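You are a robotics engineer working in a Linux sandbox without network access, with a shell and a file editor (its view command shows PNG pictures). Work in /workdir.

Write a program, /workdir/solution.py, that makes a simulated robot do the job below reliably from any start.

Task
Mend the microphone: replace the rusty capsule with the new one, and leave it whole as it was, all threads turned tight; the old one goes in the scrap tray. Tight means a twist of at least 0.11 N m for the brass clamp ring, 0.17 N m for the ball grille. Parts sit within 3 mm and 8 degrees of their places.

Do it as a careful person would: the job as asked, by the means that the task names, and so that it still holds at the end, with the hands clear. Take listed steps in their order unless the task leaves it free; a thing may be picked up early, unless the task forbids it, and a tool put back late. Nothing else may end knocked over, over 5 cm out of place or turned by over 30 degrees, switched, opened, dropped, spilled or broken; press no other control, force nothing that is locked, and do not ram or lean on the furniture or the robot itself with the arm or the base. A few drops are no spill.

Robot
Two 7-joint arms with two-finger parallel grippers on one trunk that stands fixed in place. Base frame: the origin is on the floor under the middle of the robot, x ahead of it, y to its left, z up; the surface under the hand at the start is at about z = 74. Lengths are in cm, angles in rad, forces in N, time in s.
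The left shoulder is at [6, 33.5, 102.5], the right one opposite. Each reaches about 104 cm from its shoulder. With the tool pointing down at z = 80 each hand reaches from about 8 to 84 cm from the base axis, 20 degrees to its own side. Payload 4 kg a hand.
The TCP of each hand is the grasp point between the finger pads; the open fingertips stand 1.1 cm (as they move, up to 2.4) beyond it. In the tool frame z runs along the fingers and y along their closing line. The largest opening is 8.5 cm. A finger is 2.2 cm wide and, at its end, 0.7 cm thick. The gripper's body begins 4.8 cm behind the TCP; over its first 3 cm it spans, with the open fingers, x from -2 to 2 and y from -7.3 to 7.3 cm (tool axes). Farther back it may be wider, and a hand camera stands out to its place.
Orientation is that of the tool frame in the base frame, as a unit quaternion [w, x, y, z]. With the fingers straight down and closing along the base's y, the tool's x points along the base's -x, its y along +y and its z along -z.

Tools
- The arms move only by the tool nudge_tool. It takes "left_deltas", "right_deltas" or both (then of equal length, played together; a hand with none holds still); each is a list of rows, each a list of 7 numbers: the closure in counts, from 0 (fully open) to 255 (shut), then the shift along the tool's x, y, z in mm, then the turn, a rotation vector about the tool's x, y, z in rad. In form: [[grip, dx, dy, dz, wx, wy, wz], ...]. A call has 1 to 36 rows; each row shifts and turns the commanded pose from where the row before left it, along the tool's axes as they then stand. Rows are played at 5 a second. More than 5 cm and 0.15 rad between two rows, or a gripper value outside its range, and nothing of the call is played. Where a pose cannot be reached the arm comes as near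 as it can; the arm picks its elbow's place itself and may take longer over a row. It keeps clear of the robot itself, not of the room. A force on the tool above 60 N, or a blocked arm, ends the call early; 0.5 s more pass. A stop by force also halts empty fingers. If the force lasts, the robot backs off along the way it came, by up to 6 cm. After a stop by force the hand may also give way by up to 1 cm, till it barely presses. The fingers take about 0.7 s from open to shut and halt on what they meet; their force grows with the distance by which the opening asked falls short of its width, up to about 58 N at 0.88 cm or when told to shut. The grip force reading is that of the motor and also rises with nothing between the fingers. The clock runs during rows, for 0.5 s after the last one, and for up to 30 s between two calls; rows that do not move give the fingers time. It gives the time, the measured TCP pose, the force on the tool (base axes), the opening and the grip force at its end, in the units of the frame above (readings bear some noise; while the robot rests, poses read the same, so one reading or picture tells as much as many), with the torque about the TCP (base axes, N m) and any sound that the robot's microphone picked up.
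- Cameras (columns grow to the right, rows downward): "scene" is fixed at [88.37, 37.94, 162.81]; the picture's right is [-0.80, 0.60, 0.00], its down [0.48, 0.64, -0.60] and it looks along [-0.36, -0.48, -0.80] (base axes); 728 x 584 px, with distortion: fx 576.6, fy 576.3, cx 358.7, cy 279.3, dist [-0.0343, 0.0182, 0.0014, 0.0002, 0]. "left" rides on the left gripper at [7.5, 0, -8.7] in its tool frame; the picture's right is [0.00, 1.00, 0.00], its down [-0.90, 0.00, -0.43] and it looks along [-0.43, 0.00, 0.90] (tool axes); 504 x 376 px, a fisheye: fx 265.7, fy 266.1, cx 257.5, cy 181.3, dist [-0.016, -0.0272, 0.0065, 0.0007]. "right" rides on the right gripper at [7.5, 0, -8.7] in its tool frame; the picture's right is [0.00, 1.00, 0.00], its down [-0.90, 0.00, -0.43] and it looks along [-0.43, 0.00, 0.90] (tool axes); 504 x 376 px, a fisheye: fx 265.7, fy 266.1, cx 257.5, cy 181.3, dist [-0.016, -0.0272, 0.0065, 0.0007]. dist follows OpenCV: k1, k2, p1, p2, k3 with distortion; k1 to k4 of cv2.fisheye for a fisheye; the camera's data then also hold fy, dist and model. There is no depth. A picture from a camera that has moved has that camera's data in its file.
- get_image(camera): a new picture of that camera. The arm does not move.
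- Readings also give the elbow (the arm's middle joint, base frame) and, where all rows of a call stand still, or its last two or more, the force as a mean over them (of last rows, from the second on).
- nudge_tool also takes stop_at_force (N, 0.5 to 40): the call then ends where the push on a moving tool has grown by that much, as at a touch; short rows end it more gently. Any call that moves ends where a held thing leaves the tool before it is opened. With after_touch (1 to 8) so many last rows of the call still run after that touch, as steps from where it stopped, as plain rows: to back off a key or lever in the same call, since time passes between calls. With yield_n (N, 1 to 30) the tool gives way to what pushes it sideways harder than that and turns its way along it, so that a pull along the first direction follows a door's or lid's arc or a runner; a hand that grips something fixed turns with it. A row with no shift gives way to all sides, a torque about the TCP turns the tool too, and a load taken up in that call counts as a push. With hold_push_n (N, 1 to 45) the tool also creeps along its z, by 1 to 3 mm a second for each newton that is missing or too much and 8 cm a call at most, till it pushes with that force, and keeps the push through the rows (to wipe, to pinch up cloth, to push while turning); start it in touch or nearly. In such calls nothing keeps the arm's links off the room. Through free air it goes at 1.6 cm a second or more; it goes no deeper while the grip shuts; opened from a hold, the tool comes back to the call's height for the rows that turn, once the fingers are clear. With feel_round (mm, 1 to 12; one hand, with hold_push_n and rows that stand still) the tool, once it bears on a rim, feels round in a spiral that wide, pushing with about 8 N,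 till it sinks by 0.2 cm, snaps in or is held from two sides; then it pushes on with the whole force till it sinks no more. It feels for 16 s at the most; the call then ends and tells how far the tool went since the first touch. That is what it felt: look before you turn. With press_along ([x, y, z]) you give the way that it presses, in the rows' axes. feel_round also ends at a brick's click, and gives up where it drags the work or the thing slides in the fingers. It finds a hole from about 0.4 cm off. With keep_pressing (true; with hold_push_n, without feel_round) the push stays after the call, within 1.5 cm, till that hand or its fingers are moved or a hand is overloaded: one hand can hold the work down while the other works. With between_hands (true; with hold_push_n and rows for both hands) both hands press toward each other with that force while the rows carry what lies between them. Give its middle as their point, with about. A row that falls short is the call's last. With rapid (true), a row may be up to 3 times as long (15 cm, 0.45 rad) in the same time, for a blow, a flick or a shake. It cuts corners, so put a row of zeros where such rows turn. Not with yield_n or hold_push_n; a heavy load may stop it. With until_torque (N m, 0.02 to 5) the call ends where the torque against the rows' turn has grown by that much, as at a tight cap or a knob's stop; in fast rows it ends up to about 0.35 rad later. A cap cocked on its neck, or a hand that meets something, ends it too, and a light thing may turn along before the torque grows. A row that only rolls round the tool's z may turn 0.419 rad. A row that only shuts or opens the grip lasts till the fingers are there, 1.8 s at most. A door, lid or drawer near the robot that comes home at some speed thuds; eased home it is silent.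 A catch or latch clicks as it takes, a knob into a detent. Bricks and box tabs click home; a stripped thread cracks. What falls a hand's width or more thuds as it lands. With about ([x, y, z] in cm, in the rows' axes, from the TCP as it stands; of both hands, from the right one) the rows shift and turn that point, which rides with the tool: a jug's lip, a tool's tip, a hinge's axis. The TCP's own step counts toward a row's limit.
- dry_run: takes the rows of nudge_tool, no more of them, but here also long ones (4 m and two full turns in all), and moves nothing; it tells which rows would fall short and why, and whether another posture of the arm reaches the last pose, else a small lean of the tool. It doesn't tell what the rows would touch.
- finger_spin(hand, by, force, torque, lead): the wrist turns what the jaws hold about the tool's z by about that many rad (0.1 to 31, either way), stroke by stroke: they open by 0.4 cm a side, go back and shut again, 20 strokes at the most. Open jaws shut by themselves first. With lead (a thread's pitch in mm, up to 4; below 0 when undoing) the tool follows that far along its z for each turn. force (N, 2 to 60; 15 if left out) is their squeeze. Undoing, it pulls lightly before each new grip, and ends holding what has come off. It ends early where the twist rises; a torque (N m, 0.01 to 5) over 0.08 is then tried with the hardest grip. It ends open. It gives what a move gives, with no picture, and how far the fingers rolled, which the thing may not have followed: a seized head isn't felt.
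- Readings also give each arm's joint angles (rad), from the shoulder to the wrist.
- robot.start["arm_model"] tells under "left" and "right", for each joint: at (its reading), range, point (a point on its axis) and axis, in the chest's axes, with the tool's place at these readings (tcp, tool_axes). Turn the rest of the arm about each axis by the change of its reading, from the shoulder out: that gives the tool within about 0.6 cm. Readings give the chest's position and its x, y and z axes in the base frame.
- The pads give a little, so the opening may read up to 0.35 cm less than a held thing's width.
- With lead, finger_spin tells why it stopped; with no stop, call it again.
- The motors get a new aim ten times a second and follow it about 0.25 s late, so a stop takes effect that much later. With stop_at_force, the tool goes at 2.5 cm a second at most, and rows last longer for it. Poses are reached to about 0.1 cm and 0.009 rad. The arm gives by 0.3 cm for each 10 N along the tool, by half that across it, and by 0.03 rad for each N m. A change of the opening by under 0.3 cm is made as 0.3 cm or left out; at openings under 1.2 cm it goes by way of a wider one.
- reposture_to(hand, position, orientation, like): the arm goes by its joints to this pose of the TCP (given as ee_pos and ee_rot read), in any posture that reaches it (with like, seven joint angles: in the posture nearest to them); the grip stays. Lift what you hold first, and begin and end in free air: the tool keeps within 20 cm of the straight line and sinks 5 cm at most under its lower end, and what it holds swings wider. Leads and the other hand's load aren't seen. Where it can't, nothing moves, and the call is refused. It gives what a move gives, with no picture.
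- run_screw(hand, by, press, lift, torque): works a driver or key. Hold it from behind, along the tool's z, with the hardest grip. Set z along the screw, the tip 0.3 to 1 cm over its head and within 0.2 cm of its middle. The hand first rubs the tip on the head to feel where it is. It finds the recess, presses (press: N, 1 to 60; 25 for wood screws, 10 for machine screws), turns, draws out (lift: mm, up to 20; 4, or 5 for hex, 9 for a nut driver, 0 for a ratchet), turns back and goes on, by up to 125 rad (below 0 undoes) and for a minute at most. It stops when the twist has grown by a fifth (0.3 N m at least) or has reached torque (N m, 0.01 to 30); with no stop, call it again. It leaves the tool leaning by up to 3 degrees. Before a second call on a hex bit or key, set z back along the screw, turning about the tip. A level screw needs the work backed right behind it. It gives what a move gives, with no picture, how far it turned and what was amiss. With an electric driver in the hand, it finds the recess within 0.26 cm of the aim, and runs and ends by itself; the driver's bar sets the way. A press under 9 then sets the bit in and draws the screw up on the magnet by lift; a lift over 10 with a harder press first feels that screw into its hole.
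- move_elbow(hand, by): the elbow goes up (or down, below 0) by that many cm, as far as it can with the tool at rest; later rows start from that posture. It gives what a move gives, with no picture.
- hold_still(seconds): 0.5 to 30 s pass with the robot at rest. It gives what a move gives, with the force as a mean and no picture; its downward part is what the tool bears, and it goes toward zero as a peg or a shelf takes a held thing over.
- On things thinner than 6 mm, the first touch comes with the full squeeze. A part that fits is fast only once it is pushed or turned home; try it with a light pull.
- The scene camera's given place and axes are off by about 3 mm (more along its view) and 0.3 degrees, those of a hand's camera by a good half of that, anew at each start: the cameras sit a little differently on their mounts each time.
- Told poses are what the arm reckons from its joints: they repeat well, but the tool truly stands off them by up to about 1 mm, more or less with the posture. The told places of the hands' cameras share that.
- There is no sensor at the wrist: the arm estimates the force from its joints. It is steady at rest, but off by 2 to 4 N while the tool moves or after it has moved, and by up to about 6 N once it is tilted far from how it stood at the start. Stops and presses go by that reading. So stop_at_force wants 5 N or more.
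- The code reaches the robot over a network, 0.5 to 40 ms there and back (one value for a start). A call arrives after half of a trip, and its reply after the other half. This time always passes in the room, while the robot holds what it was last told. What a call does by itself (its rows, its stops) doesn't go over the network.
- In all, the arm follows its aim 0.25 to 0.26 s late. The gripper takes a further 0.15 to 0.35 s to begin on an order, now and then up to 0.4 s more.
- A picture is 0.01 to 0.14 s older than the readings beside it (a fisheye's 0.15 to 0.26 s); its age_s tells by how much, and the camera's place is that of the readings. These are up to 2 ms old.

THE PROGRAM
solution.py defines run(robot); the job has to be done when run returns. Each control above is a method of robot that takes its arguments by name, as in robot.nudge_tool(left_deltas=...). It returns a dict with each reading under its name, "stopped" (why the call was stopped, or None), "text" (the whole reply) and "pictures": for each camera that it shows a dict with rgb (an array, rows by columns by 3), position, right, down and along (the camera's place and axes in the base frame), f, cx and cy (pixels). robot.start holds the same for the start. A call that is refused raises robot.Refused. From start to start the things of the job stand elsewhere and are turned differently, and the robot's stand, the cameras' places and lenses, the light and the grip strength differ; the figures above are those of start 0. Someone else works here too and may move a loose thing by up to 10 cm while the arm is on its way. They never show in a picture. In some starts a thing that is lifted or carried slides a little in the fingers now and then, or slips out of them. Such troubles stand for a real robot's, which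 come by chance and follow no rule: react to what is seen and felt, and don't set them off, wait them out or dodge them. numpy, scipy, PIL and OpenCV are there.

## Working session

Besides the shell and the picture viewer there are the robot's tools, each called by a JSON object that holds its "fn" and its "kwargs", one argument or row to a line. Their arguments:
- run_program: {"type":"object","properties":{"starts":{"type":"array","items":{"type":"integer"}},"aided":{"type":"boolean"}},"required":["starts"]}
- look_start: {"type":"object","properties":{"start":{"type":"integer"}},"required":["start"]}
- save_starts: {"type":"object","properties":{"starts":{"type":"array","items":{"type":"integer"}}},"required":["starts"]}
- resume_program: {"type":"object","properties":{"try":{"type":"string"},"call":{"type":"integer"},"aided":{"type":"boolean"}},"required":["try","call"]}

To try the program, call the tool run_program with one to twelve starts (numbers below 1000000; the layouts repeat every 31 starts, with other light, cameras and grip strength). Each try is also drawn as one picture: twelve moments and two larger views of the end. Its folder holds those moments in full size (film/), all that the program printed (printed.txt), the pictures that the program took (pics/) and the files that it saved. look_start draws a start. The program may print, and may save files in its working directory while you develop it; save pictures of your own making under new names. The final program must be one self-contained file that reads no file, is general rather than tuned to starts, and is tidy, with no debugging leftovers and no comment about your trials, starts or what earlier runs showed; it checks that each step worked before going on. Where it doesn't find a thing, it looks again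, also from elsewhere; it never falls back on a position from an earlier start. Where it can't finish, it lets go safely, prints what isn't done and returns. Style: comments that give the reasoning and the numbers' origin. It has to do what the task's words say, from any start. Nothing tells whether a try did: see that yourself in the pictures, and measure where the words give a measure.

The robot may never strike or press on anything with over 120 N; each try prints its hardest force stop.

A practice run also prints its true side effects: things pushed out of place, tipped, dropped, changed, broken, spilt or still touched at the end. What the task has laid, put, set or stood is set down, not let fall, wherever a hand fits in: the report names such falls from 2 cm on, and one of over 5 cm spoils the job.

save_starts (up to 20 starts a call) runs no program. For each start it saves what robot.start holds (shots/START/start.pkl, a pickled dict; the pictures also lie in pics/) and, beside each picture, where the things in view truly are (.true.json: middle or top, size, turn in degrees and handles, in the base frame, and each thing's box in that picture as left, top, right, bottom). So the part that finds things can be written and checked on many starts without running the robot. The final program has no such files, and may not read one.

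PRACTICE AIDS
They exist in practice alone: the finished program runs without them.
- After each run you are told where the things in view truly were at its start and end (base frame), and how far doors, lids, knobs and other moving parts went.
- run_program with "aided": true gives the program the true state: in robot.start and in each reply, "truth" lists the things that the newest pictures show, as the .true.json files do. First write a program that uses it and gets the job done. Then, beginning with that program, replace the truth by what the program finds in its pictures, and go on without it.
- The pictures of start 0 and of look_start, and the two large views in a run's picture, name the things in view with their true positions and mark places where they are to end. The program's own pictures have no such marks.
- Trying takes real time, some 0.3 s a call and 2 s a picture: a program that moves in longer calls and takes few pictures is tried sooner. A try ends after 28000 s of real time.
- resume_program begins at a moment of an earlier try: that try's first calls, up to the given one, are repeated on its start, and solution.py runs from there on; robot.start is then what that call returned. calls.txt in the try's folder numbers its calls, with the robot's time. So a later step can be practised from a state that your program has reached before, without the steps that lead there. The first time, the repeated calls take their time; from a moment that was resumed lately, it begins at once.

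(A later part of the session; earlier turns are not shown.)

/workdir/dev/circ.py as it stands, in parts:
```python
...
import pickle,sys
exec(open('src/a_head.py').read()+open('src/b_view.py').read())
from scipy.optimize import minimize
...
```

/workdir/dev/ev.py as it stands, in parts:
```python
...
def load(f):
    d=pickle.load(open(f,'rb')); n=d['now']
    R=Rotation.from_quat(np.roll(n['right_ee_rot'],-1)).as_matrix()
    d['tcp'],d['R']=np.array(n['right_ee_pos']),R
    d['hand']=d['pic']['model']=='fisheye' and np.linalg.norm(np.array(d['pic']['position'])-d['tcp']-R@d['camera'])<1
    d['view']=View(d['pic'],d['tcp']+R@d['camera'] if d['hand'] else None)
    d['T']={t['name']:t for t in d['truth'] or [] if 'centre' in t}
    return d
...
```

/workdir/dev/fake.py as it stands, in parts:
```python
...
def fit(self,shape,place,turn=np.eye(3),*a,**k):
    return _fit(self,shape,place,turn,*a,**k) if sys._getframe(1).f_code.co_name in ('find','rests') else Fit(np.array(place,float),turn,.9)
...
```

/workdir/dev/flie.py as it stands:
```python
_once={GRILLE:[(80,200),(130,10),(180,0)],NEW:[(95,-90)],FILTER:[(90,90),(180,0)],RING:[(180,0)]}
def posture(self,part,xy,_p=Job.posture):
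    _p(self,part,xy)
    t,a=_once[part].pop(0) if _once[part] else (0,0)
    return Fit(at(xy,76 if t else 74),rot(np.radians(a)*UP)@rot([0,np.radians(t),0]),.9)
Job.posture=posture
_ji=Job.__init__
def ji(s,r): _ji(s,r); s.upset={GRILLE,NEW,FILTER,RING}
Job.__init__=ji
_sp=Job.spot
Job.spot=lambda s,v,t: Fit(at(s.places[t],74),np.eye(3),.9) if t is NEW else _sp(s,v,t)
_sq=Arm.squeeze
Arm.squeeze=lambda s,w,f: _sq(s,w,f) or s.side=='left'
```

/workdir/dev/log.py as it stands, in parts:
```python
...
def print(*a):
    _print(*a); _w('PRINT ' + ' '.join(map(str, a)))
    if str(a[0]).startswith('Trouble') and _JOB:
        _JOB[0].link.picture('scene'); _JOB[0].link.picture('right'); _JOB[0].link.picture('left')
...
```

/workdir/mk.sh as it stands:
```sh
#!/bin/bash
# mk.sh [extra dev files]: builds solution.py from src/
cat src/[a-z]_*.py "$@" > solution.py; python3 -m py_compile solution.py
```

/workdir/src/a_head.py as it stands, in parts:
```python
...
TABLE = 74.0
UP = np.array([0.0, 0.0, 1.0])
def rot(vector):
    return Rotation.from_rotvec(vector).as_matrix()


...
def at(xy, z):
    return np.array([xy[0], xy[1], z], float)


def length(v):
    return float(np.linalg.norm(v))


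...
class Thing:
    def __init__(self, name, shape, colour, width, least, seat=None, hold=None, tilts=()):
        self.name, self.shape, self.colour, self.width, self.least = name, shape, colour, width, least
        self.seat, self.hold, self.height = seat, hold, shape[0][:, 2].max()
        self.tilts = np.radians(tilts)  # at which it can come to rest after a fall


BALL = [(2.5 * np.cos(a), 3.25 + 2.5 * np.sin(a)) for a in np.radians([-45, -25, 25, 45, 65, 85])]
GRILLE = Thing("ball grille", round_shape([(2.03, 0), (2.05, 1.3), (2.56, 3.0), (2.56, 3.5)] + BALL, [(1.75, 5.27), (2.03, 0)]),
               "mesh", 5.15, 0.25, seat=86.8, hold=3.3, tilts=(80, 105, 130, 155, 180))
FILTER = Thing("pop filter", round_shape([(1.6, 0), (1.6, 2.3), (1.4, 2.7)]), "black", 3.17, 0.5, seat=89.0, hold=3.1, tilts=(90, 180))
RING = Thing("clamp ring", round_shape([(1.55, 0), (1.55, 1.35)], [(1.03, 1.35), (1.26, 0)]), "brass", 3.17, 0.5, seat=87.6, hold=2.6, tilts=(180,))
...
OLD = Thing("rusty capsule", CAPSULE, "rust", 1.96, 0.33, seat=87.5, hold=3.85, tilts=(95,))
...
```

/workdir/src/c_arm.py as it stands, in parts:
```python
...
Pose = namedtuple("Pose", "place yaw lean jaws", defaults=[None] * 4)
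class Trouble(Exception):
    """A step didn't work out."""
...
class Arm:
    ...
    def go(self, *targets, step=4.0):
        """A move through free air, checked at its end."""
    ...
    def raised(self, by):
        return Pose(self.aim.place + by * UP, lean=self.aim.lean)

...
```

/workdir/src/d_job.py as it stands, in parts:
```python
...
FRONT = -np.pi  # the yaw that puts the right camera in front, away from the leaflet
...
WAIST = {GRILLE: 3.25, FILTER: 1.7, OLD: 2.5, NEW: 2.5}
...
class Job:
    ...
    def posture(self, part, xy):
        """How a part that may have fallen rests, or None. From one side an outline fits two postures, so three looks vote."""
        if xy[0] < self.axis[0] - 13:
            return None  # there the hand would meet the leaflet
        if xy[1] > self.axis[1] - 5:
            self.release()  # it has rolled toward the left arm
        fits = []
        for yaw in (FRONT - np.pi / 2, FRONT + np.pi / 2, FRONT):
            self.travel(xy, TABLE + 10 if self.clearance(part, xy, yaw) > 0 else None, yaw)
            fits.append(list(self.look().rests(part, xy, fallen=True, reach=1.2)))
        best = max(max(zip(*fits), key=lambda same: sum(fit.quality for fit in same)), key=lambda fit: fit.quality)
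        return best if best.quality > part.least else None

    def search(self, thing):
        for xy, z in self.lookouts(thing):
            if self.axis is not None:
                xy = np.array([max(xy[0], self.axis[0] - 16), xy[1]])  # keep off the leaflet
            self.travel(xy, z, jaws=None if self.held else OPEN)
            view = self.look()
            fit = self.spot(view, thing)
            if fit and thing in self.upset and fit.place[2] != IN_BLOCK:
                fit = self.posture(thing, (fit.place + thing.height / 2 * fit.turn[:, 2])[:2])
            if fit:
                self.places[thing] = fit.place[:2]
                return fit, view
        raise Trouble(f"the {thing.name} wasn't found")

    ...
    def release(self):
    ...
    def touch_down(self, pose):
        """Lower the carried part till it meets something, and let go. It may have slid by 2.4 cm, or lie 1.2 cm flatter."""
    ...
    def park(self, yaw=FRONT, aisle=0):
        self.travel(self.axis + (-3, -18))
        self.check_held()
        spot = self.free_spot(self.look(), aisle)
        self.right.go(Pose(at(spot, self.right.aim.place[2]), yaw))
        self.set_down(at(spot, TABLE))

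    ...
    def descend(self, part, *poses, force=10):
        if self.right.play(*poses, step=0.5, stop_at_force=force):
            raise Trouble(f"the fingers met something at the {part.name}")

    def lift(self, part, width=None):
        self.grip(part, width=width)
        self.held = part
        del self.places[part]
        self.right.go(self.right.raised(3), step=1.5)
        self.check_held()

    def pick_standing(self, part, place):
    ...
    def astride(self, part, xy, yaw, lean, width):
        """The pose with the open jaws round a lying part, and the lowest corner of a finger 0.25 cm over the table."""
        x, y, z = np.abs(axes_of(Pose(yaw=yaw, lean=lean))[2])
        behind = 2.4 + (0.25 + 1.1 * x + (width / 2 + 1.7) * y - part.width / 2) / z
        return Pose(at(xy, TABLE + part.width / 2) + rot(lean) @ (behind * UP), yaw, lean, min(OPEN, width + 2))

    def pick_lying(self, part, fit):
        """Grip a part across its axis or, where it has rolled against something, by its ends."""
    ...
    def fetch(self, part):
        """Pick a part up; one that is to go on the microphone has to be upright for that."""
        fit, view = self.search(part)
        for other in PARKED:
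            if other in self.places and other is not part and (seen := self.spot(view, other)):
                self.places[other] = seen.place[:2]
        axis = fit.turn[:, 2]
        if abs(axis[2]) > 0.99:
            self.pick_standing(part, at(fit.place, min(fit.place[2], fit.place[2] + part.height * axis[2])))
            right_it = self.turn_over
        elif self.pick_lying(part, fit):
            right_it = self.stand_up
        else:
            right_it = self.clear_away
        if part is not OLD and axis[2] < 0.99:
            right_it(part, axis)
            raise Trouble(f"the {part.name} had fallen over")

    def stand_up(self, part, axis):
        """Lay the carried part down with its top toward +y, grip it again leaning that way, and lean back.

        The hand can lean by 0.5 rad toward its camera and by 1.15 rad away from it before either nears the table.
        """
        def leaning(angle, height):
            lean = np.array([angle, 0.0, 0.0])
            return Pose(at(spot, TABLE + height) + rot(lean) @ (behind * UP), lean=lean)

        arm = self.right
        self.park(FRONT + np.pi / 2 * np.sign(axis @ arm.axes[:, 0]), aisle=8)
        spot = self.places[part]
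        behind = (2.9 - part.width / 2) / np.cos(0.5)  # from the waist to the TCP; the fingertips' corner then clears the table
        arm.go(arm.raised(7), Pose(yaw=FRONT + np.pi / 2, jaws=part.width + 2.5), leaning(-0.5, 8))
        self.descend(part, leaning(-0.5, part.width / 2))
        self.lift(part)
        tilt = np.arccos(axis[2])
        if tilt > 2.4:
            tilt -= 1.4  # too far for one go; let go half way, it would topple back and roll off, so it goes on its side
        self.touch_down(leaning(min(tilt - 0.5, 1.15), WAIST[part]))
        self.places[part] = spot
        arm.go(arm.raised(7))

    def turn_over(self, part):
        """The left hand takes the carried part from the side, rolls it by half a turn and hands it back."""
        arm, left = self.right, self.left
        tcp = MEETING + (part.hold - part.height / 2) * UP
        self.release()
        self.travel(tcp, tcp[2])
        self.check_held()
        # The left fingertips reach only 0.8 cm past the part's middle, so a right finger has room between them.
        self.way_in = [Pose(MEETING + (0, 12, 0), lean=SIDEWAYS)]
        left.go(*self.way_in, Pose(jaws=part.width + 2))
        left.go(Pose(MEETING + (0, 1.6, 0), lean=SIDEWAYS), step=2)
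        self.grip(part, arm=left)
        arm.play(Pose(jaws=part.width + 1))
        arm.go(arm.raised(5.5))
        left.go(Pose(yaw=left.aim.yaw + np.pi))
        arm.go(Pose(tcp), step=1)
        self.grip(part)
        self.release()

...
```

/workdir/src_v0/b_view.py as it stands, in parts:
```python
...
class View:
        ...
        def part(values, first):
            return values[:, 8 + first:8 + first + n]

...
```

```bash
cd /workdir && python3 - <<'EOF'
import re
p='src/a_head.py'; s=open(p).read()
s=s.replace('''    def __init__(self, name, shape, colour, width, least, seat=None, hold=None, tilts=()):''','''    def __init__(self, name, shape, colour, width, least, seat=None, hold=None, tilts=(), gives=(0,)):''')
s=s.replace('''        self.tilts = np.radians(tilts)  # at which it can come to rest after a fall
''','''        self.tilts = np.radians(tilts)  # at which it can come to rest after a fall
        # Foam gives way, and the fingers follow it step by step: squashed flat, it would catch on the capsule.
        self.gives = gives
''')
s=s.replace('''"black", 3.17, 0.5, seat=89.0, hold=3.1, tilts=(90, 180))''','''"black", 3.17, 0.5, seat=89.0, hold=3.1, tilts=(90, 180), gives=(0.25, 0.55, 0.85))''')
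open(p,'w').write(s)
p='src/d_job.py'; s=open(p).read()
s=s.replace('''        if xy[1] > self.axis[1] - 5:
            self.release()  # it has rolled toward the left arm
        fits = []''','''        fits = []''')
s=s.replace('''            fit = self.spot(view, thing)
            if fit and thing in self.upset''','''            fit = self.spot(view, thing)
            if fit and thing.seat and (fit.place[1] > self.axis[1] - 5 or length(fit.place[:2] - self.axis) < 11):
                self.release()  # there the left hand is in the way
            if fit and thing in self.upset''')
a=s.index('        axis = fit.turn[:, 2]\n        if abs(axis[2]) > 0.99:'); b=s.index('    def turn_over')
s=s[:a]+'''        axis = fit.turn[:, 2]
        lying = abs(axis[2]) < 0.99
        if lying:
            square = self.pick_lying(part, fit)
        else:
            self.pick_standing(part, at(fit.place, min(fit.place[2], fit.place[2] + part.height * axis[2])))
        if part is OLD or axis[2] > 0.99:
            return
        if not lying:
            self.turn_over(part)
        elif square:
            self.stand_up(part, axis)
        else:
            self.park(aisle=8)  # there it can be gripped across
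        raise Trouble(f"the {part.name} had fallen over")

    def stand_up(self, part, axis):
        """Lay the carried part down, grip it again leaning toward its top, and lean back.

        The hand can lean by 0.5 rad toward its camera and by 1.15 rad away from it before either nears the table.
        """
        arm, skew = self.right, -0.35  # the top points along y, turned by so much that the wrist stays within reach
        yaw, hinge = FRONT + np.pi / 2 + skew, rot(skew * UP)[:, 0]
        self.park(yaw if axis @ arm.axes[:, 0] > 0 else yaw - np.pi, aisle=8)
        spot = self.places[part]
        pose = self.astride(part, spot, yaw, -0.5 * hinge, part.width)
        arm.go(arm.raised(7), Pose(yaw=yaw, jaws=pose.jaws), pose._replace(place=pose.place + 6 * UP))
        self.descend(part, pose)
        self.lift(part)
        tilt = np.arccos(axis[2])
        if tilt > 2.4:
            tilt -= 1.4  # too far for one go; let go half way, it would topple back and roll off, so it goes on its side
        swing = min(tilt, 1.65) * hinge
        behind = rot(swing) @ (pose.place - at(spot, TABLE + part.width / 2))
        self.touch_down(Pose(at(spot, TABLE + WAIST[part]) + behind, lean=pose.lean + swing))
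        self.places[part] = spot
        arm.go(arm.raised(7))

'''+s[b:]
open(p,'w').write(s)
p='dev/flie.py'; s=open(p).read()
s=s.replace("lambda s,w,f: _sq(s,w,f)","lambda s,w,f,g=0: _sq(s,w,f,g)")
open(p,'w').write(s)
EOF
./mk.sh && time python3 dev/fake.py 0 | tail -15; time python3 dev/fake.py 0 dev/flie.py | tail -25; ls shots | head -40 | tr '\n' ' '; cat dev/fake.py | head -80
```

```text
The clamp ring is tight: 0.35 N m after 12.8 rad.
The ball grille is tight: 0.35 N m after 15.8 rad.
The microphone is mended.
ok 162 calls 28 pictures 354 s
Trouble: the new capsule had fallen over.
Trouble: the clamp ring had fallen over.
The clamp ring is tight: 0.35 N m after 12.8 rad.
Trouble: the pop filter had fallen over.
Trouble: the pop filter had fallen over.
Trouble: the ball grille had fallen over.
Trouble: the ball grille had fallen over.
Trouble: the ball grille had fallen over.
The ball grille is tight: 0.35 N m after 15.8 rad.
The microphone is mended.
ok 379 calls 93 pictures 933 s
0 1 10 11 12 13 14 15 16 17 18 19 2 20 21 22 23 24 25 26 27 28 29 3 30 4 5 6 7 8 9 # kinematic stand-in: checks row limits and code paths only
import sys,pickle,glob,numpy as np
exec(''.join(open(f).read() for f in sorted(glob.glob('src/[a-z]_*.py'))))
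time.sleep=lambda s:0
S=int(sys.argv[1]) if len(sys.argv)>1 else 0
def ctx():
    f,names,part=sys._getframe(1),[],None
    while f:
        names.append(f.f_code.co_name); part=part or f.f_locals.get('part') if isinstance(f.f_locals.get('part'),Thing) or part else None; f=f.f_back
    return names,part
class Fake:
    class Refused(Exception): pass
    def __init__(s):
        s.start=pickle.load(open(f'shots/{S}/start.pkl','rb')); s.now=dict(s.start); s.t=0; s.n=0; s.pics=0
        s.p={k:np.array(s.start[k+'_ee_pos']) for k in('left','right')}; s.R={k:DOWN.copy() for k in s.p}; s.j7=s.start['right_joint angles'][6]; s.turned=0; s.jaws={k:8.5 for k in s.p}
    def get_image(s,camera): s.pics+=1; s.t+=.4; return {'pictures':s.start['pictures']}
    def reposture_to(s,hand,position,orientation,like):
        s.p[hand]=np.array(position,float); s.R[hand]=Rotation.from_quat(np.roll(orientation,-1)).as_matrix()
        if hand=='right': s.j7=like[6]
        s.now.update({hand+'_ee_pos':list(position),hand+'_ee_rot':list(orientation),'right_joint angles':[0]*6+[s.j7]}); return dict(s.now)
    def hold_still(s,seconds): return s.now
    def nudge_tool(s,**a):
        names,part=ctx(); stopped=None; s.n+=1; s.t+=.6; text=''; tz=0
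        if 'scrap' in names: part=OLD
        if 'plug_in' in names: part=NEW
        for k in s.p:
            rows=a.get(k+'_deltas')
            if rows is None: continue
            assert 1<=len(rows)<=36
            for r in rows:
                d,w=np.array(r[1:4])/10,np.array(r[4:])
                assert 0<=r[0]<=255 and length(d)<=5 and (length(w)<=.15 or (length(d)<=.1 and length(w[:2])<.02 and length(w)<.419)),(names,r)
                s.p[k]=s.p[k]+s.R[k]@d; s.R[k]=s.R[k]@rot(w); s.t+=.2
                j=8.5*(1-r[0]/255)
                if abs(j-s.jaws[k])>.01 and length(d)+length(w)<1e-5: s.t+=.6
                s.jaws[k]=j
                if k=='right':
                    s.j7-=w[2]; assert abs(s.j7)<3.06,(names,s.j7)
                    if 'stop_at_force' in a and ('touch_down' in names or 'lower_on' in names):
                        floor=(part.seat+.1 if 'lower_on' in names else TRAY_FLOOR if 'scrap' in names else TABLE)+part.hold
                        if s.p[k][2]<floor: stopped='force'; break
                    if 'lower_on' in names: s.turned=0
                    elif 'screw_on' in names and s.jaws[k]<part.width: s.turned+=w[2]
            W=HANDLE_WIDTH if k=='left' else part.width if part else 0
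            if k=='right' and 'screw_on' in names and s.turned>THREAD[part]+.5 and s.jaws[k]<W: tz=.35
            s.now.update({k+'_ee_pos':list(s.p[k]),k+'_ee_rot':list(np.roll(Rotation.from_matrix(s.R[k]).as_quat(),1)),k+'_opening':max(W,s.jaws[k]),k+'_finger_force':50*(s.jaws[k]<W),k+'_torque':[0,0,2*tz]})
        if len(a)>=2 and 'unplug' in names: text='heard: pop'
        if 'push_home' in names: text='heard: snap'
        s.now.update({'right_joint angles':[0]*6+[s.j7],'stopped':stopped,'text':text}); return dict(s.now)
_init=View.__init__; _cache={}
def init(self,pic,eye=None):
    if id(pic) not in _cache: _init(self,pic); _cache[id(pic)]=dict(self.__dict__)
    self.__dict__.update(_cache[id(pic)]); self.eye=self.eye.copy()
View.__init__=init
_fit=View.fit
def fit(self,shape,place,turn=np.eye(3),*a,**k):
    return _fit(self,shape,place,turn,*a,**k) if sys._getframe(1).f_code.co_name in ('find','rests') else Fit(np.array(place,float),turn,.9)
View.fit=fit
_find=View.find; _fc={}
def find(self,t,fallen=False,others=()):
    if t in (STAND,BLOCK,TRAY):
        k=(id(self.picture),t)
        if k not in _fc: _fc[k]=_find(self,t)
        return _fc[k] or Fit(at(job.places.get(t,(60,0)),74),np.eye(3),.9)
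    return Fit(at(job.places[t],74),np.eye(3),.9)
View.find=find; Job.in_tray=lambda *a: True; _cov=View.covers; _col=View.coloured; View.coloured=lambda s,*a: 1. if sys._getframe(1).f_code.co_name!='rests' else _col(s,*a)
if len(sys.argv)>2: exec(open(sys.argv[2]).read())
r=Fake(); job=Job(r); job.run(); print('ok',r.n,'calls',r.pics,'pictures',round(r.t),'s')
real	0m1.575s
user	0m1.690s
sys	0m0.077s

real	0m8.041s
user	0m8.186s
sys	0m0.070s
```

```bash
cd /workdir && python3 - <<'EOF'
import json,glob,numpy as np
for s in range(31):
    T={}
    for f in glob.glob(f'shots/{s}/pics/*.true.json'):
        d=json.load(open(f))
        for t in (d if isinstance(d,list) else d.get('things',d.get('truth',[]))):
            if 'centre' in t: T[t['name']]=np.array(t['centre'])
    try: print(s,(T['service stand'][:2]).round(0),'block',(T['capsule block']-T['service stand'])[:2].round(1),'tray',(T['scrap tray']-T['service stand'])[:2].round(1),'leaf',(T['microphone leaflet']-T['service stand'])[:2].round(1))
    except Exception as e: print(s,e,list(T))
EOF
```

```text
0 'service stand' ['new capsule', 'ball grille', 'microphone leaflet', 'microphone handle', 'scrap tray']
1 'service stand' ['new capsule', 'ball grille', 'microphone leaflet', 'microphone handle']
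2 'service stand' ['new capsule', 'ball grille', 'microphone leaflet', 'microphone handle']
3 [59. -9.] block [  3.2 -19.2] tray [ 2.9 25.6] leaf [-20.7   4.1]
4 'capsule block' ['new capsule', 'ball grille', 'microphone handle', 'microphone leaflet', 'scrap tray', 'service stand']
5 'service stand' ['new capsule', 'ball grille', 'microphone leaflet', 'microphone handle']
6 [59. -9.] block [  2.8 -15.3] tray [ 3.1 20.8] leaf [-22.5   3.9]
7 [59. -9.] block [  0.9 -13.9] tray [ 0.7 23.5] leaf [-20.   -2.8]
8 [59. -4.] block [  2.  -13.2] tray [ 4.2 21.1] leaf [-22.4   2.5]
9 'scrap tray' ['new capsule', 'ball grille', 'microphone leaflet', 'microphone handle', 'capsule block', 'service stand']
10 [59. -4.] block [  3.  -15.1] tray [ 1.  21.4] leaf [-22.4  -0.8]
11 'capsule block' ['new capsule', 'ball grille', 'microphone leaflet', 'microphone handle', 'scrap tray', 'service stand']
12 [59.  6.] block [  4.9 -19.8] tray [ 5. 23.] leaf [-24.   10.9]
13 [ 64. -14.] block [ -2.8 -19. ] tray [ 0.4 17.5] leaf [-19.8   9.6]
14 'service stand' ['new capsule', 'ball grille', 'microphone leaflet', 'microphone handle']
15 'capsule block' ['new capsule', 'ball grille', 'microphone leaflet', 'microphone handle', 'scrap tray', 'service stand']
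16 [59. -4.] block [  1.  -20.6] tray [-6.3 15.8] leaf [-26.4  -1.9]
17 'scrap tray' ['new capsule', 'ball grille', 'microphone leaflet', 'microphone handle', 'service stand', 'capsule block']
18 'scrap tray' ['new capsule', 'ball grille', 'microphone leaflet', 'microphone handle', 'capsule block', 'service stand']
19 'service stand' ['new capsule', 'ball grille', 'microphone leaflet']
20 'service stand' ['new capsule', 'ball grille', 'microphone leaflet', 'microphone handle', 'scrap tray']
21 [64.  6.] block [ -1.7 -16.7] tray [ 0.4 23.5] leaf [-23.4   3. ]
22 'service stand' ['new capsule', 'ball grille', 'microphone leaflet', 'microphone handle']
23 'service stand' ['new capsule', 'ball grille', 'microphone leaflet', 'microphone handle']
24 'service stand' ['new capsule', 'ball grille', 'microphone leaflet', 'microphone handle', 'capsule block']
25 [59.  6.] block [  4.6 -12.3] tray [-6.8 19.6] leaf [-26. -13.]
26 [59.  1.] block [  1.1 -17.8] tray [ 4.6 16.9] leaf [-21.2   9.2]
27 'service stand' ['new capsule', 'ball grille', 'microphone leaflet', 'microphone handle', 'scrap tray', 'capsule block']
28 'capsule block' ['new capsule', 'ball grille', 'microphone leaflet', 'microphone handle', 'scrap tray', 'service stand']
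29 'capsule block' ['new capsule', 'ball grille', 'microphone leaflet', 'microphone handle', 'scrap tray', 'service stand']
30 'scrap tray' ['new capsule', 'ball grille', 'microphone handle', 'microphone leaflet', 'capsule block', 'service stand']
```

```bash
cd /workdir && cp -r src src_v6 && ./mk.sh dev/log.py dev/letgo.py
```

```text
(no output)
```

{"fn": "run_program", "kwargs": {
  "starts": [273,274,275,276,277,278,279,280,281,282,283,284],
  "aided": true
}}

```text
start 273: the program ran to its end; ended at 1395 s after 811 calls; force stops 0; side effects: none; picture: runs/045_start273/film.png
truly, at the start (base frame, cm): new capsule middle [63.6, -6.3, 76.7], turned 84.0 degrees; ball grille middle [59.0, 6.0, 89.7], turned 90.0 degrees; scrap tray top [52.2, 25.6, 74.4], turned 95.0 degrees; microphone leaflet middle [33.0, -7.0, 87.3], turned 89.0 degrees; microphone handle middle [59.0, 6.0, 82.0], turned 90.0 degrees; scrap tray middle [52.2, 25.6, 75.2], turned 95.0 degrees; capsule block middle [63.6, -6.3, 74.9], turned 84.0 degrees; service stand middle [59.0, 6.0, 76.8], turned 90.0 degrees
truly, at the end (base frame, cm): black pop filter middle [59.2, 6.0, 90.3], turned 130.0 degrees; brass clamp ring middle [55.2, -12.1, 74.7], turned 106.0 degrees; ball grille middle [45.8, -4.3, 76.7], turned 176.0 degrees; rusty capsule middle [52.0, 25.6, 76.2], turned 90.0 degrees; scrap tray top [52.2, 25.7, 74.4], turned 95.0 degrees; microphone handle middle [59.1, 6.0, 82.0], turned 89.0 degrees; capsule block middle [63.5, -6.3, 74.9], turned 84.0 degrees; service stand middle [59.1, 6.0, 76.8], turned 90.0 degrees; microphone leaflet middle [33.0, -7.0, 87.3], turned 89.0 degrees; scrap tray middle [52.2, 25.7, 75.2], turned 95.0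 degrees
LET GO new capsule at [ 1. -3. 24.]
Trouble: the new capsule was let go.
Trouble: the new capsule had fallen over.
MOUNTED new capsule True
LET GO clamp ring at [-1. -5. 23.]
Trouble: the clamp ring was let go.
Trouble: the clamp ring wasn't found.
Trouble: the clamp ring wasn't found.
Trouble: the clamp ring wasn't found.
Trouble: the clamp ring wasn't found.
Trouble: the clamp ring wasn't found.
Trouble: the clamp ring wasn't found.
Trouble: the clamp ring wasn't found.
MOUNTED clamp ring False
LET GO pop filter at [  1. -11.  23.]
Trouble: the pop filter was let go.
Trouble: the pop filter had fallen over.
Trouble: the pop filter had fallen over.
MOUNTED pop filter True
LET GO ball grille at [-1. -3. 24.]
Trouble: the ball grille was let go.
Trouble: the ball grille wasn't found.
Trouble: the ball grille wasn't found.
Trouble: the ball grille wasn't found.
Trouble: the ball grille wasn't found.
Trouble: the ball grille wasn't found.
Trouble: the ball grille wasn't found.
Trouble: the ball grille wasn't found.
MOUNTED ball grille False
real 4669 s, cpu 117 s

start 274: the program ran to its end; ended at 874 s after 458 calls; force stops 0; side effects: none; picture: runs/045_start274/film.png
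truly, at the start (base frame, cm): new capsule middle [60.1, -16.7, 76.7], turned 81.0 degrees; ball grille middle [59.0, 1.0, 89.7], turned 90.0 degrees; scrap tray top [63.6, 17.9, 74.4], turned 115.0 degrees; microphone leaflet middle [37.8, 10.2, 87.3], turned 97.0 degrees; microphone handle middle [59.0, 1.0, 82.0], turned 90.0 degrees; capsule block middle [60.1, -16.7, 74.9], turned 81.0 degrees; service stand middle [59.0, 1.0, 76.8], turned 90.0 degrees
truly, at the end (base frame, cm): ball grille middle [59.1, 1.0, 89.7], turned 121.0 degrees; rusty capsule middle [63.6, 18.1, 76.2], turned 97.0 degrees; scrap tray top [63.6, 17.9, 74.4], turned 115.0 degrees; microphone handle middle [59.1, 1.0, 82.0], turned 91.0 degrees; capsule block middle [60.1, -16.7, 74.9], turned 81.0 degrees; service stand middle [59.1, 1.0, 76.8], turned 91.0 degrees; microphone leaflet middle [37.8, 10.2, 87.3], turned 97.0 degrees; scrap tray middle [63.6, 17.9, 75.2], turned 115.0 degrees
LET GO new capsule at [  1. -18.  21.]
Trouble: the new capsule was let go.
Trouble: the new capsule had fallen over.
Trouble: the new capsule had fallen over.
MOUNTED new capsule True
LET GO clamp ring at [  1. -34.  23.]
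Trouble: the clamp ring was let go.
The clamp ring is tight: 0.24 N m after 12.6 rad.
MOUNTED clamp ring True
LET GO pop filter at [ 2. -7. 24.]
Trouble: the pop filter was let go.
Trouble: the pop filter had fallen over.
MOUNTED pop filter True
LET GO ball grille at [-14. -27.  17.]
Trouble: the ball grille was let go.
Trouble: the ball grille had fallen over.
The ball grille is tight: 0.35 N m after 15.8 rad.
MOUNTED ball grille True
real 3693 s, cpu 21 s

start 275: the program ran to its end; ended at 959 s after 542 calls; force stops 0; side effects: none; picture: runs/045_start275/film.png
truly, at the start (base frame, cm): new capsule middle [57.5, -28.4, 76.7], turned 68.0 degrees; ball grille middle [59.0, -9.0, 89.7], turned 90.0 degrees; scrap tray top [59.9, 7.9, 74.4], turned 78.0 degrees; microphone leaflet middle [40.6, -6.8, 87.3], turned 90.0 degrees; microphone handle middle [59.0, -9.0, 82.0], turned 90.0 degrees; scrap tray middle [59.9, 7.9, 75.2], turned 78.0 degrees; capsule block middle [57.5, -28.4, 74.9], turned 68.0 degrees; service stand middle [59.0, -9.0, 76.8], turned 90.0 degrees
truly, at the end (base frame, cm): black pop filter middle [62.5, -28.6, 75.4], turned -9.0 degrees; ball grille middle [59.1, -9.0, 89.7], turned -153.0 degrees; rusty capsule middle [59.8, 8.0, 76.2], turned 90.0 degrees; scrap tray top [59.9, 8.0, 74.4], turned 78.0 degrees; microphone handle middle [59.1, -9.0, 82.0], turned 88.0 degrees; service stand middle [59.1, -9.0, 76.8], turned 90.0 degrees; capsule block middle [57.6, -28.5, 74.9], turned 68.0 degrees; microphone leaflet middle [40.6, -6.8, 87.3], turned 90.0 degrees; scrap tray middle [59.9, 8.0, 75.2], turned 78.0 degrees
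LET GO new capsule at [-0.  0. 24.]
Trouble: the new capsule was let go.
Trouble: the new capsule had fallen over.
Trouble: the new capsule had fallen over.
MOUNTED new capsule True
LET GO clamp ring at [ -5. -24.  23.]
Trouble: the clamp ring was let go.
The clamp ring is tight: 0.29 N m after 12.6 rad.
MOUNTED clamp ring True
LET GO pop filter at [  8. -24.  24.]
Trouble: the pop filter was let go.
Trouble: the fingers met something at the pop filter.
Trouble: the fingers met something at the pop filter.
Trouble: the fingers met something at the pop filter.
Trouble: the fingers met something at the pop filter.
Trouble: the fingers met something at the pop filter.
Trouble: the fingers met something at the pop filter.
Trouble: the fingers met something at the pop filter.
MOUNTED pop filter False
LET GO ball grille at [  7. -13.  20.]
Trouble: the ball grille was let go.
Trouble: the left hand had to make way for the ball grille.
The ball grille is tight: 0.28 N m after 15.9 rad.
MOUNTED ball grille True
real 3927 s, cpu 31 s

start 276: the program ran to its end; ended at 1094 s after 576 calls; force stops 0; side effects: none; picture: runs/045_start276/film.png
truly, at the start (base frame, cm): new capsule middle [60.9, -21.5, 76.7], turned 72.0 degrees; ball grille middle [64.0, -4.0, 89.7], turned 90.0 degrees; scrap tray top [68.6, 12.6, 74.4], turned 72.0 degrees; microphone leaflet middle [43.9, -2.9, 87.3], turned 94.0 degrees; microphone handle middle [64.0, -4.0, 82.0], turned 90.0 degrees
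truly, at the end (base frame, cm): black pop filter middle [64.0, -3.9, 90.4], turned 147.0 degrees; brass clamp ring middle [64.1, -4.0, 88.3], turned 36.0 degrees; ball grille middle [71.8, -19.5, 76.9], turned -1.0 degrees; rusty capsule middle [68.5, 12.7, 76.2], turned 90.0 degrees; scrap tray top [68.6, 12.7, 74.4], turned 72.0 degrees; microphone handle middle [64.1, -4.0, 82.0], turned 81.0 degrees; capsule block middle [60.5, -21.8, 74.9], turned 75.0 degrees; service stand middle [64.1, -4.0, 76.8], turned 90.0 degrees; microphone leaflet middle [43.9, -2.9, 87.3], turned 94.0 degrees; scrap tray middle [68.6, 12.7, 75.2], turned 72.0 degrees
LET GO new capsule at [ -3. -17.  24.]
Trouble: the new capsule was let go.
Trouble: the new capsule had fallen over.
Trouble: the new capsule had fallen over.
MOUNTED new capsule True
LET GO clamp ring at [ -2. -10.  23.]
Trouble: the clamp ring was let go.
The clamp ring is tight: 0.25 N m after 12.8 rad.
MOUNTED clamp ring True
LET GO pop filter at [ 1. -7. 24.]
Trouble: the pop filter was let go.
Trouble: the right arm stopped in row 1 (right hand): the held thing left the tool; the commanded pose is now the measured one.
Trouble: the pop filter had fallen over.
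MOUNTED pop filter True
LET GO ball grille at [  6. -14.  24.]
Trouble: the ball grille was let go.
Trouble: the ball grille had fallen over.
Trouble: the right arm fell short.
Trouble: the right arm fell short.
Trouble: the right arm fell short.
Trouble: the right arm fell short.
Trouble: the right arm fell short.
Trouble: the ball grille has left the fingers.
MOUNTED ball grille False
real 5003 s, cpu 42 s

start 277: the program ran to its end; ended at 764 s after 429 calls; force stops 1, the hardest at 60 N; side effects: none; picture: runs/045_start277/film.png
truly, at the start (base frame, cm): new capsule middle [69.7, -16.0, 76.7], turned 61.0 degrees; ball grille middle [64.0, -4.0, 89.7], turned 90.0 degrees; scrap tray top [65.7, 14.4, 74.4], turned 75.0 degrees; microphone leaflet middle [41.0, 9.3, 87.3], turned 93.0 degrees; microphone handle middle [64.0, -4.0, 82.0], turned 90.0 degrees
truly, at the end (base frame, cm): black pop filter middle [64.1, -4.1, 90.4], turned 101.0 degrees; brass clamp ring middle [64.1, -4.1, 88.3], turned -150.0 degrees; ball grille middle [58.5, 13.7, 76.7], turned -18.0 degrees; rusty capsule middle [65.6, 14.2, 76.2], turned 92.0 degrees; scrap tray top [66.0, 14.4, 74.4], turned 76.0 degrees; microphone handle middle [64.1, -4.1, 82.0], turned 90.0 degrees; capsule block middle [71.3, -18.1, 74.9], turned 46.0 degrees; service stand middle [64.1, -4.0, 76.8], turned 90.0 degrees; microphone leaflet middle [40.9, 9.3, 87.3], turned 93.0 degrees; scrap tray middle [66.0, 14.4, 75.2], turned 76.0 degrees
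LET GO new capsule at [ 3. -6. 24.]
Trouble: the new capsule was let go.
Trouble: the new capsule had fallen over.
MOUNTED new capsule True
LET GO clamp ring at [ -6. -29.  23.]
Trouble: the clamp ring was let go.
Trouble: the right arm stopped in row 2 (right hand): the held thing left the tool; the commanded pose is now the measured one.
The clamp ring is tight: 0.28 N m after 12.6 rad.
MOUNTED clamp ring True
LET GO pop filter at [  2. -22.  20.]
Trouble: the pop filter was let go.
MOUNTED pop filter True
LET GO ball grille at [ -5. -14.  24.]
Trouble: the ball grille was let go.
Trouble: the right arm stopped in row 2 (right hand): the held thing left the tool; the commanded pose is now the measured one.
Trouble: the left arm stopped in row 12 (left hand): the arm was blocked (hand on the other arm); the commanded pose is now the measured one.
Trouble: the left arm stopped in row 15 (left hand): the arm was blocked (hand on the other arm); the commanded pose is now the measured one.
Trouble: the left arm stopped in row 17 (left hand): the arm was blocked (hand on the other arm); the commanded pose is now the measured one.
Trouble: the left arm stopped in row 21 (right hand): the arm was blocked (hand on the other arm); the commanded pose is now the measured one.
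Trouble: the left arm stopped in row 26 (left hand): the arm was blocked (hand on the other arm); the commanded pose is now the measured one.
Trouble: the left arm stopped in row 8 (right hand): the arm was blocked (hand on the other arm); the commanded pose is now the measured one.
MOUNTED ball grille False
Trouble: the left arm stopped in row 6 (right hand): the arm was blocked (hand on the other arm); the commanded pose is now the measured one.
Trouble: the left arm stopped in row 10 (right hand): the force on the tool passed its limit at 60 N (the readings are from after the stop) (hand on the other arm); the commanded pose is now the measured one.
real 2887 s, cpu 19 s

start 278: the program ran to its end; ended at 1505 s after 836 calls; force stops 0; side effects: none; picture: runs/045_start278/film.png
truly, at the start (base frame, cm): new capsule middle [63.0, -27.5, 76.7], turned 123.0 degrees; ball grille middle [59.0, -9.0, 89.7], turned 90.0 degrees; scrap tray top [54.2, 13.6, 74.4], turned 109.0 degrees; microphone leaflet middle [34.0, -6.5, 87.3], turned 83.0 degrees; microphone handle middle [59.0, -9.0, 82.0], turned 90.0 degrees; scrap tray middle [54.2, 13.6, 75.2], turned 109.0 degrees
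truly, at the end (base frame, cm): brass clamp ring middle [64.5, -29.8, 76.5], turned 116.0 degrees; ball grille middle [59.0, -9.1, 89.7], turned 134.0 degrees; rusty capsule middle [53.8, 13.8, 76.2], turned 89.0 degrees; scrap tray top [54.2, 13.6, 74.4], turned 109.0 degrees; microphone handle middle [59.0, -9.1, 82.0], turned 87.0 degrees; capsule block middle [63.2, -27.2, 74.9], turned 124.0 degrees; service stand middle [59.0, -9.1, 76.8], turned 90.0 degrees; microphone leaflet middle [34.0, -6.5, 87.3], turned 83.0 degrees; scrap tray middle [54.2, 13.6, 75.2], turned 109.0 degrees
Trouble: the ball grille is still fast.
LET GO new capsule at [  4. -18.  18.]
Trouble: the new capsule was let go.
Trouble: the new capsule had fallen over.
Trouble: the new capsule had fallen over.
MOUNTED new capsule True
LET GO clamp ring at [  5. -19.  23.]
Trouble: the clamp ring was let go.
Trouble: the clamp ring wasn't found.
Trouble: the clamp ring wasn't found.
Trouble: the clamp ring wasn't found.
Trouble: the clamp ring wasn't found.
Trouble: the clamp ring wasn't found.
Trouble: the clamp ring wasn't found.
Trouble: the clamp ring wasn't found.
MOUNTED clamp ring False
LET GO pop filter at [ -9. -26.  17.]
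Trouble: the pop filter was let go.
Trouble: the pop filter doesn't go down.
Trouble: the right arm stopped in row 1 (right hand): the held thing left the tool; the commanded pose is now the measured one.
Trouble: the pop filter had fallen over.
MOUNTED pop filter True
Trouble: the ball grille has left the fingers.
LET GO ball grille at [-2. -6. 24.]
Trouble: the ball grille was let go.
Trouble: the ball grille had fallen over.
Trouble: the ball grille had fallen over.
The ball grille is tight: 0.25 N m after 15.8 rad.
MOUNTED ball grille True
real 5815 s, cpu 65 s

start 279: the program ran to its end; ended at 1337 s after 760 calls; force stops 0; side effects: none; picture: runs/045_start279/film.png
truly, at the start (base frame, cm): new capsule middle [55.9, -19.2, 76.7], turned 54.0 degrees; ball grille middle [59.0, -4.0, 89.7], turned 90.0 degrees; scrap tray top [57.3, 21.7, 74.4], turned 82.0 degrees; microphone leaflet middle [33.9, -12.4, 87.3], turned 89.0 degrees; microphone handle middle [59.0, -4.0, 82.0], turned 90.0 degrees; capsule block middle [55.9, -19.2, 74.9], turned 54.0 degrees; scrap tray middle [57.3, 21.7, 75.2], turned 82.0 degrees; service stand middle [59.0, -4.0, 76.8], turned 90.0 degrees
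truly, at the end (base frame, cm): brass clamp ring middle [81.5, -29.4, 75.6], turned 161.0 degrees; ball grille middle [59.0, -4.0, 89.7], turned 158.0 degrees; rusty capsule middle [57.2, 21.8, 76.2], turned 92.0 degrees; scrap tray top [57.4, 21.7, 74.4], turned 82.0 degrees; microphone handle middle [59.0, -4.0, 82.0], turned 91.0 degrees; capsule block middle [55.9, -19.1, 74.9], turned 54.0 degrees; service stand middle [59.0, -4.0, 76.8], turned 90.0 degrees; microphone leaflet middle [33.9, -12.4, 87.3], turned 89.0 degrees
LET GO new capsule at [ -3. -15.  18.]
Trouble: the new capsule was let go.
Trouble: the new capsule had fallen over.
Trouble: the new capsule had fallen over.
MOUNTED new capsule True
LET GO clamp ring at [ -5. -24.  23.]
Trouble: the clamp ring was let go.
Trouble: the clamp ring wasn't found.
Trouble: the clamp ring wasn't found.
Trouble: the clamp ring wasn't found.
Trouble: the clamp ring wasn't found.
Trouble: the clamp ring wasn't found.
Trouble: the clamp ring wasn't found.
Trouble: the clamp ring wasn't found.
MOUNTED clamp ring False
LET GO pop filter at [  1. -12.  23.]
Trouble: the pop filter was let go.
Trouble: the right arm stopped in row 1 (right hand): the held thing left the tool; the commanded pose is now the measured one.
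Trouble: the right arm stopped in row 1 (right hand): the held thing left the tool; the commanded pose is now the measured one.
Trouble: the pop filter had fallen over.
Trouble: the right arm stopped in row 1 (right hand): the held thing left the tool; the commanded pose is now the measured one.
MOUNTED pop filter True
LET GO ball grille at [  7. -13.  24.]
Trouble: the ball grille was let go.
Trouble: the right arm stopped in row 7 (right hand): the held thing left the tool; the commanded pose is now the measured one.
Trouble: the ball grille had fallen over.
The ball grille is tight: 0.40 N m after 15.9 rad.
MOUNTED ball grille True
real 5218 s, cpu 41 s

start 280: the program ran to its end; ended at 932 s after 480 calls; force stops 0; side effects: none; picture: runs/045_start280/film.png
truly, at the start (base frame, cm): new capsule middle [66.9, -14.5, 76.7], turned 75.0 degrees; ball grille middle [64.0, 1.0, 89.7], turned 90.0 degrees; scrap tray top [68.7, 19.5, 74.4], turned 114.0 degrees; microphone leaflet middle [38.0, -1.3, 87.3], turned 93.0 degrees; microphone handle middle [64.0, 1.0, 82.0], turned 90.0 degrees; scrap tray middle [68.7, 19.5, 75.2], turned 114.0 degrees; service stand middle [64.0, 1.0, 76.8], turned 90.0 degrees
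truly, at the end (base frame, cm): ball grille middle [64.1, 1.0, 89.7], turned 156.0 degrees; rusty capsule middle [66.4, 19.0, 75.5], turned 112.0 degrees; scrap tray top [68.6, 19.5, 74.4], turned 114.0 degrees; microphone handle middle [64.1, 1.0, 82.0], turned 88.0 degrees; capsule block middle [68.2, -11.7, 74.9], turned 66.0 degrees; service stand middle [64.1, 1.0, 76.8], turned 90.0 degrees; microphone leaflet middle [38.0, -1.3, 87.3], turned 93.0 degrees; scrap tray middle [68.6, 19.5, 75.2], turned 114.0 degrees
LET GO new capsule at [  3. -16.  21.]
Trouble: the new capsule was let go.
Trouble: the new capsule had fallen over.
MOUNTED new capsule True
LET GO clamp ring at [ -5. -32.  23.]
Trouble: the clamp ring was let go.
Trouble: the clamp ring had fallen over.
The clamp ring is tight: 0.48 N m after 12.8 rad.
MOUNTED clamp ring True
LET GO pop filter at [  2. -14.  24.]
Trouble: the pop filter was let go.
Trouble: the pop filter had fallen over.
MOUNTED pop filter True
LET GO ball grille at [ -6. -22.  24.]
Trouble: the ball grille was let go.
Trouble: the ball grille had fallen over.
The ball grille is tight: 0.33 N m after 15.8 rad.
MOUNTED ball grille True
real 3796 s, cpu 21 s

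start 281: the program ran to its end; ended at 1102 s after 564 calls; force stops 0; side effects: none; picture: runs/045_start281/film.png
truly, at the start (base frame, cm): new capsule middle [63.0, -11.0, 76.7], turned 62.0 degrees; ball grille middle [64.0, 1.0, 89.7], turned 90.0 degrees; scrap tray top [68.8, 22.2, 74.4], turned 70.0 degrees; microphone leaflet middle [42.8, -0.8, 87.3], turned 101.0 degrees; microphone handle middle [64.0, 1.0, 82.0], turned 90.0 degrees; capsule block middle [63.0, -11.0, 74.9], turned 62.0 degrees; scrap tray middle [68.8, 22.2, 75.2], turned 70.0 degrees; service stand middle [64.0, 1.0, 76.8], turned 90.0 degrees
truly, at the end (base frame, cm): ball grille middle [64.1, 1.0, 89.7], turned -51.0 degrees; rusty capsule middle [65.8, 21.1, 75.5], turned 134.0 degrees; scrap tray top [68.8, 22.3, 74.4], turned 70.0 degrees; microphone handle middle [64.1, 1.0, 82.0], turned 89.0 degrees; capsule block middle [62.7, -11.3, 74.9], turned 58.0 degrees; service stand middle [64.1, 1.0, 76.8], turned 90.0 degrees; microphone leaflet middle [42.8, -0.8, 87.3], turned 101.0 degrees; scrap tray middle [68.8, 22.3, 75.2], turned 70.0 degrees
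LET GO new capsule at [ 0.  0. 24.]
Trouble: the new capsule was let go.
Trouble: the new capsule had fallen over.
MOUNTED new capsule True
LET GO clamp ring at [  3. -33.  20.]
Trouble: the clamp ring was let go.
Trouble: the clamp ring had fallen over.
The clamp ring is tight: 0.24 N m after 12.8 rad.
MOUNTED clamp ring True
LET GO pop filter at [ -2. -11.  24.]
Trouble: the pop filter was let go.
Trouble: the pop filter has left the fingers.
Trouble: the pop filter had fallen over.
MOUNTED pop filter True
LET GO ball grille at [  4. -10.  24.]
Trouble: the ball grille was let go.
Trouble: the ball grille had fallen over.
Trouble: the ball grille had fallen over.
The ball grille is tight: 0.34 N m after 15.6 rad.
MOUNTED ball grille True
real 4444 s, cpu 33 s

start 282: the program ran to its end; ended at 1771 s after 1017 calls; force stops 0; side effects: none; picture: runs/045_start282/film.png
truly, at the start (base frame, cm): new capsule middle [62.2, -28.2, 76.7], turned 71.0 degrees; ball grille middle [59.0, -9.0, 89.7], turned 90.0 degrees; scrap tray top [61.9, 16.6, 74.4], turned 68.0 degrees; microphone leaflet middle [38.3, -4.9, 87.3], turned 85.0 degrees; microphone handle middle [59.0, -9.0, 82.0], turned 90.0 degrees; scrap tray middle [61.9, 16.6, 75.2], turned 68.0 degrees; service stand middle [59.0, -9.0, 76.8], turned 90.0 degrees
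truly, at the end (base frame, cm): black pop filter middle [43.5, -31.4, 75.4], turned 98.0 degrees; new capsule middle [59.9, -16.4, 75.1], turned -58.0 degrees; brass clamp ring middle [67.7, -36.4, 75.6], turned 147.0 degrees; ball grille middle [58.9, -9.0, 89.7], turned 90.0 degrees; rusty capsule middle [61.8, 16.7, 76.2], turned 91.0 degrees; scrap tray top [62.0, 16.6, 74.4], turned 68.0 degrees; microphone handle middle [58.9, -9.0, 82.0], turned 88.0 degrees; service stand middle [58.9, -9.0, 76.8], turned 90.0 degrees; capsule block middle [62.4, -28.6, 74.9], turned 73.0 degrees; microphone leaflet middle [38.3, -4.9, 87.3], turned 85.0 degrees
LET GO new capsule at [ 1. -4. 24.]
Trouble: the new capsule was let go.
Trouble: the fingers met something at the new capsule.
Trouble: the fingers met something at the new capsule.
Trouble: the fingers met something at the new capsule.
Trouble: the fingers met something at the new capsule.
Trouble: the fingers met something at the new capsule.
Trouble: the fingers met something at the new capsule.
Trouble: the fingers met something at the new capsule.
MOUNTED new capsule False
LET GO clamp ring at [  8. -29.  20.]
Trouble: the clamp ring was let go.
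Trouble: the clamp ring wasn't found.
Trouble: the clamp ring wasn't found.
Trouble: the clamp ring wasn't found.
Trouble: the clamp ring wasn't found.
Trouble: the clamp ring wasn't found.
Trouble: the clamp ring wasn't found.
Trouble: the clamp ring wasn't found.
MOUNTED clamp ring False
Trouble: the pop filter isn't where it was.
Trouble: the pop filter wasn't found.
Trouble: the pop filter wasn't found.
Trouble: the pop filter wasn't found.
Trouble: the pop filter wasn't found.
Trouble: the pop filter wasn't found.
Trouble: the pop filter wasn't found.
Trouble: the pop filter wasn't found.
MOUNTED pop filter False
LET GO ball grille at [ -6. -14.  24.]
Trouble: the ball grille was let go.
Trouble: the ball grille had fallen over.
Trouble: the ball grille had fallen over.
The ball grille is tight: 0.34 N m after 15.8 rad.
MOUNTED ball grille True
real 5709 s, cpu 76 s

start 283: the program ran to its end; ended at 1095 s after 611 calls; force stops 0; side effects: mr grille on the floor; picture: runs/045_start283/film.png
truly, at the start (base frame, cm): new capsule middle [64.3, -20.7, 76.7], turned 94.0 degrees; ball grille middle [59.0, -4.0, 89.7], turned 90.0 degrees; scrap tray top [64.3, 17.6, 74.4], turned 109.0 degrees; microphone leaflet middle [36.2, -12.0, 87.3], turned 80.0 degrees; microphone handle middle [59.0, -4.0, 82.0], turned 90.0 degrees
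truly, at the end (base frame, cm): black pop filter middle [59.0, -4.0, 90.4], turned 88.0 degrees; brass clamp ring middle [59.0, -4.0, 88.3], turned -141.0 degrees; rusty capsule middle [64.4, 17.8, 76.2], turned 90.0 degrees; scrap tray top [64.3, 17.7, 74.4], turned 109.0 degrees; microphone handle middle [59.0, -4.0, 82.0], turned 89.0 degrees; service stand middle [59.0, -4.0, 76.8], turned 90.0 degrees; capsule block middle [65.2, -21.2, 74.9], turned 90.0 degrees; microphone leaflet middle [36.2, -12.0, 87.3], turned 80.0 degrees; scrap tray middle [64.3, 17.7, 75.2], turned 109.0 degrees
LET GO new capsule at [  5. -17.  24.]
Trouble: the new capsule was let go.
MOUNTED new capsule True
LET GO clamp ring at [ 2. -7. 23.]
Trouble: the clamp ring was let go.
Trouble: the left hand had to make way for the clamp ring.
Trouble: the clamp ring had fallen over.
The clamp ring is tight: 0.45 N m after 12.8 rad.
MOUNTED clamp ring True
LET GO pop filter at [ -2. -24.  24.]
Trouble: the pop filter was let go.
Trouble: the right arm stopped in row 1 (right hand): the held thing left the tool; the commanded pose is now the measured one.
MOUNTED pop filter True
LET GO ball grille at [-11. -22.  24.]
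Trouble: the ball grille was let go.
Trouble: the ball grille wasn't found.
Trouble: the ball grille wasn't found.
Trouble: the ball grille wasn't found.
Trouble: the ball grille wasn't found.
Trouble: the ball grille wasn't found.
Trouble: the ball grille wasn't found.
Trouble: the ball grille wasn't found.
MOUNTED ball grille False
real 3923 s, cpu 86 s

start 284: the program ran to its end; ended at 1214 s after 651 calls; force stops 0; side effects: none; picture: runs/045_start284/film.png
truly, at the start (base frame, cm): new capsule middle [63.8, -24.1, 76.7], turned 100.0 degrees; ball grille middle [59.0, -9.0, 89.7], turned 90.0 degrees; scrap tray top [59.5, 13.1, 74.4], turned 98.0 degrees; microphone leaflet middle [36.9, -10.4, 87.3], turned 97.0 degrees; microphone handle middle [59.0, -9.0, 82.0], turned 90.0 degrees; capsule block middle [63.8, -24.1, 74.9], turned 100.0 degrees; scrap tray middle [59.5, 13.1, 75.2], turned 98.0 degrees; service stand middle [59.0, -9.0, 76.8], turned 90.0 degrees
truly, at the end (base frame, cm): black pop filter middle [59.0, -9.0, 90.4], turned -52.0 degrees; brass clamp ring middle [59.0, -9.0, 88.3], turned -32.0 degrees; ball grille middle [39.8, -35.0, 76.7], turned -107.0 degrees; rusty capsule middle [59.3, 13.1, 76.2], turned 90.0 degrees; scrap tray top [59.6, 13.2, 74.4], turned 98.0 degrees; microphone handle middle [59.0, -9.0, 82.0], turned 89.0 degrees; capsule block middle [63.7, -24.1, 74.9], turned 100.0 degrees; service stand middle [59.0, -9.0, 76.8], turned 90.0 degrees; microphone leaflet middle [36.8, -10.4, 87.3], turned 96.0 degrees; scrap tray middle [59.6, 13.2, 75.2], turned 98.0 degrees
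LET GO new capsule at [  5. -15.  18.]
Trouble: the new capsule was let go.
Trouble: the new capsule had fallen over.
MOUNTED new capsule True
LET GO clamp ring at [  6. -23.  23.]
Trouble: the clamp ring was let go.
Trouble: the clamp ring had fallen over.
The clamp ring is tight: 0.23 N m after 12.6 rad.
MOUNTED clamp ring True
LET GO pop filter at [ -2. -24.  24.]
Trouble: the pop filter was let go.
Trouble: the right arm stopped in row 1 (right hand): the held thing left the tool; the commanded pose is now the measured one.
Trouble: the pop filter had fallen over.
MOUNTED pop filter True
LET GO ball grille at [ -6. -14.  17.]
Trouble: the ball grille was let go.
Trouble: the ball grille wasn't found.
Trouble: the ball grille wasn't found.
Trouble: the ball grille wasn't found.
Trouble: the ball grille wasn't found.
Trouble: the ball grille wasn't found.
Trouble: the ball grille wasn't found.
Trouble: the ball grille wasn't found.
MOUNTED ball grille False
real 4479 s, cpu 108 s
```

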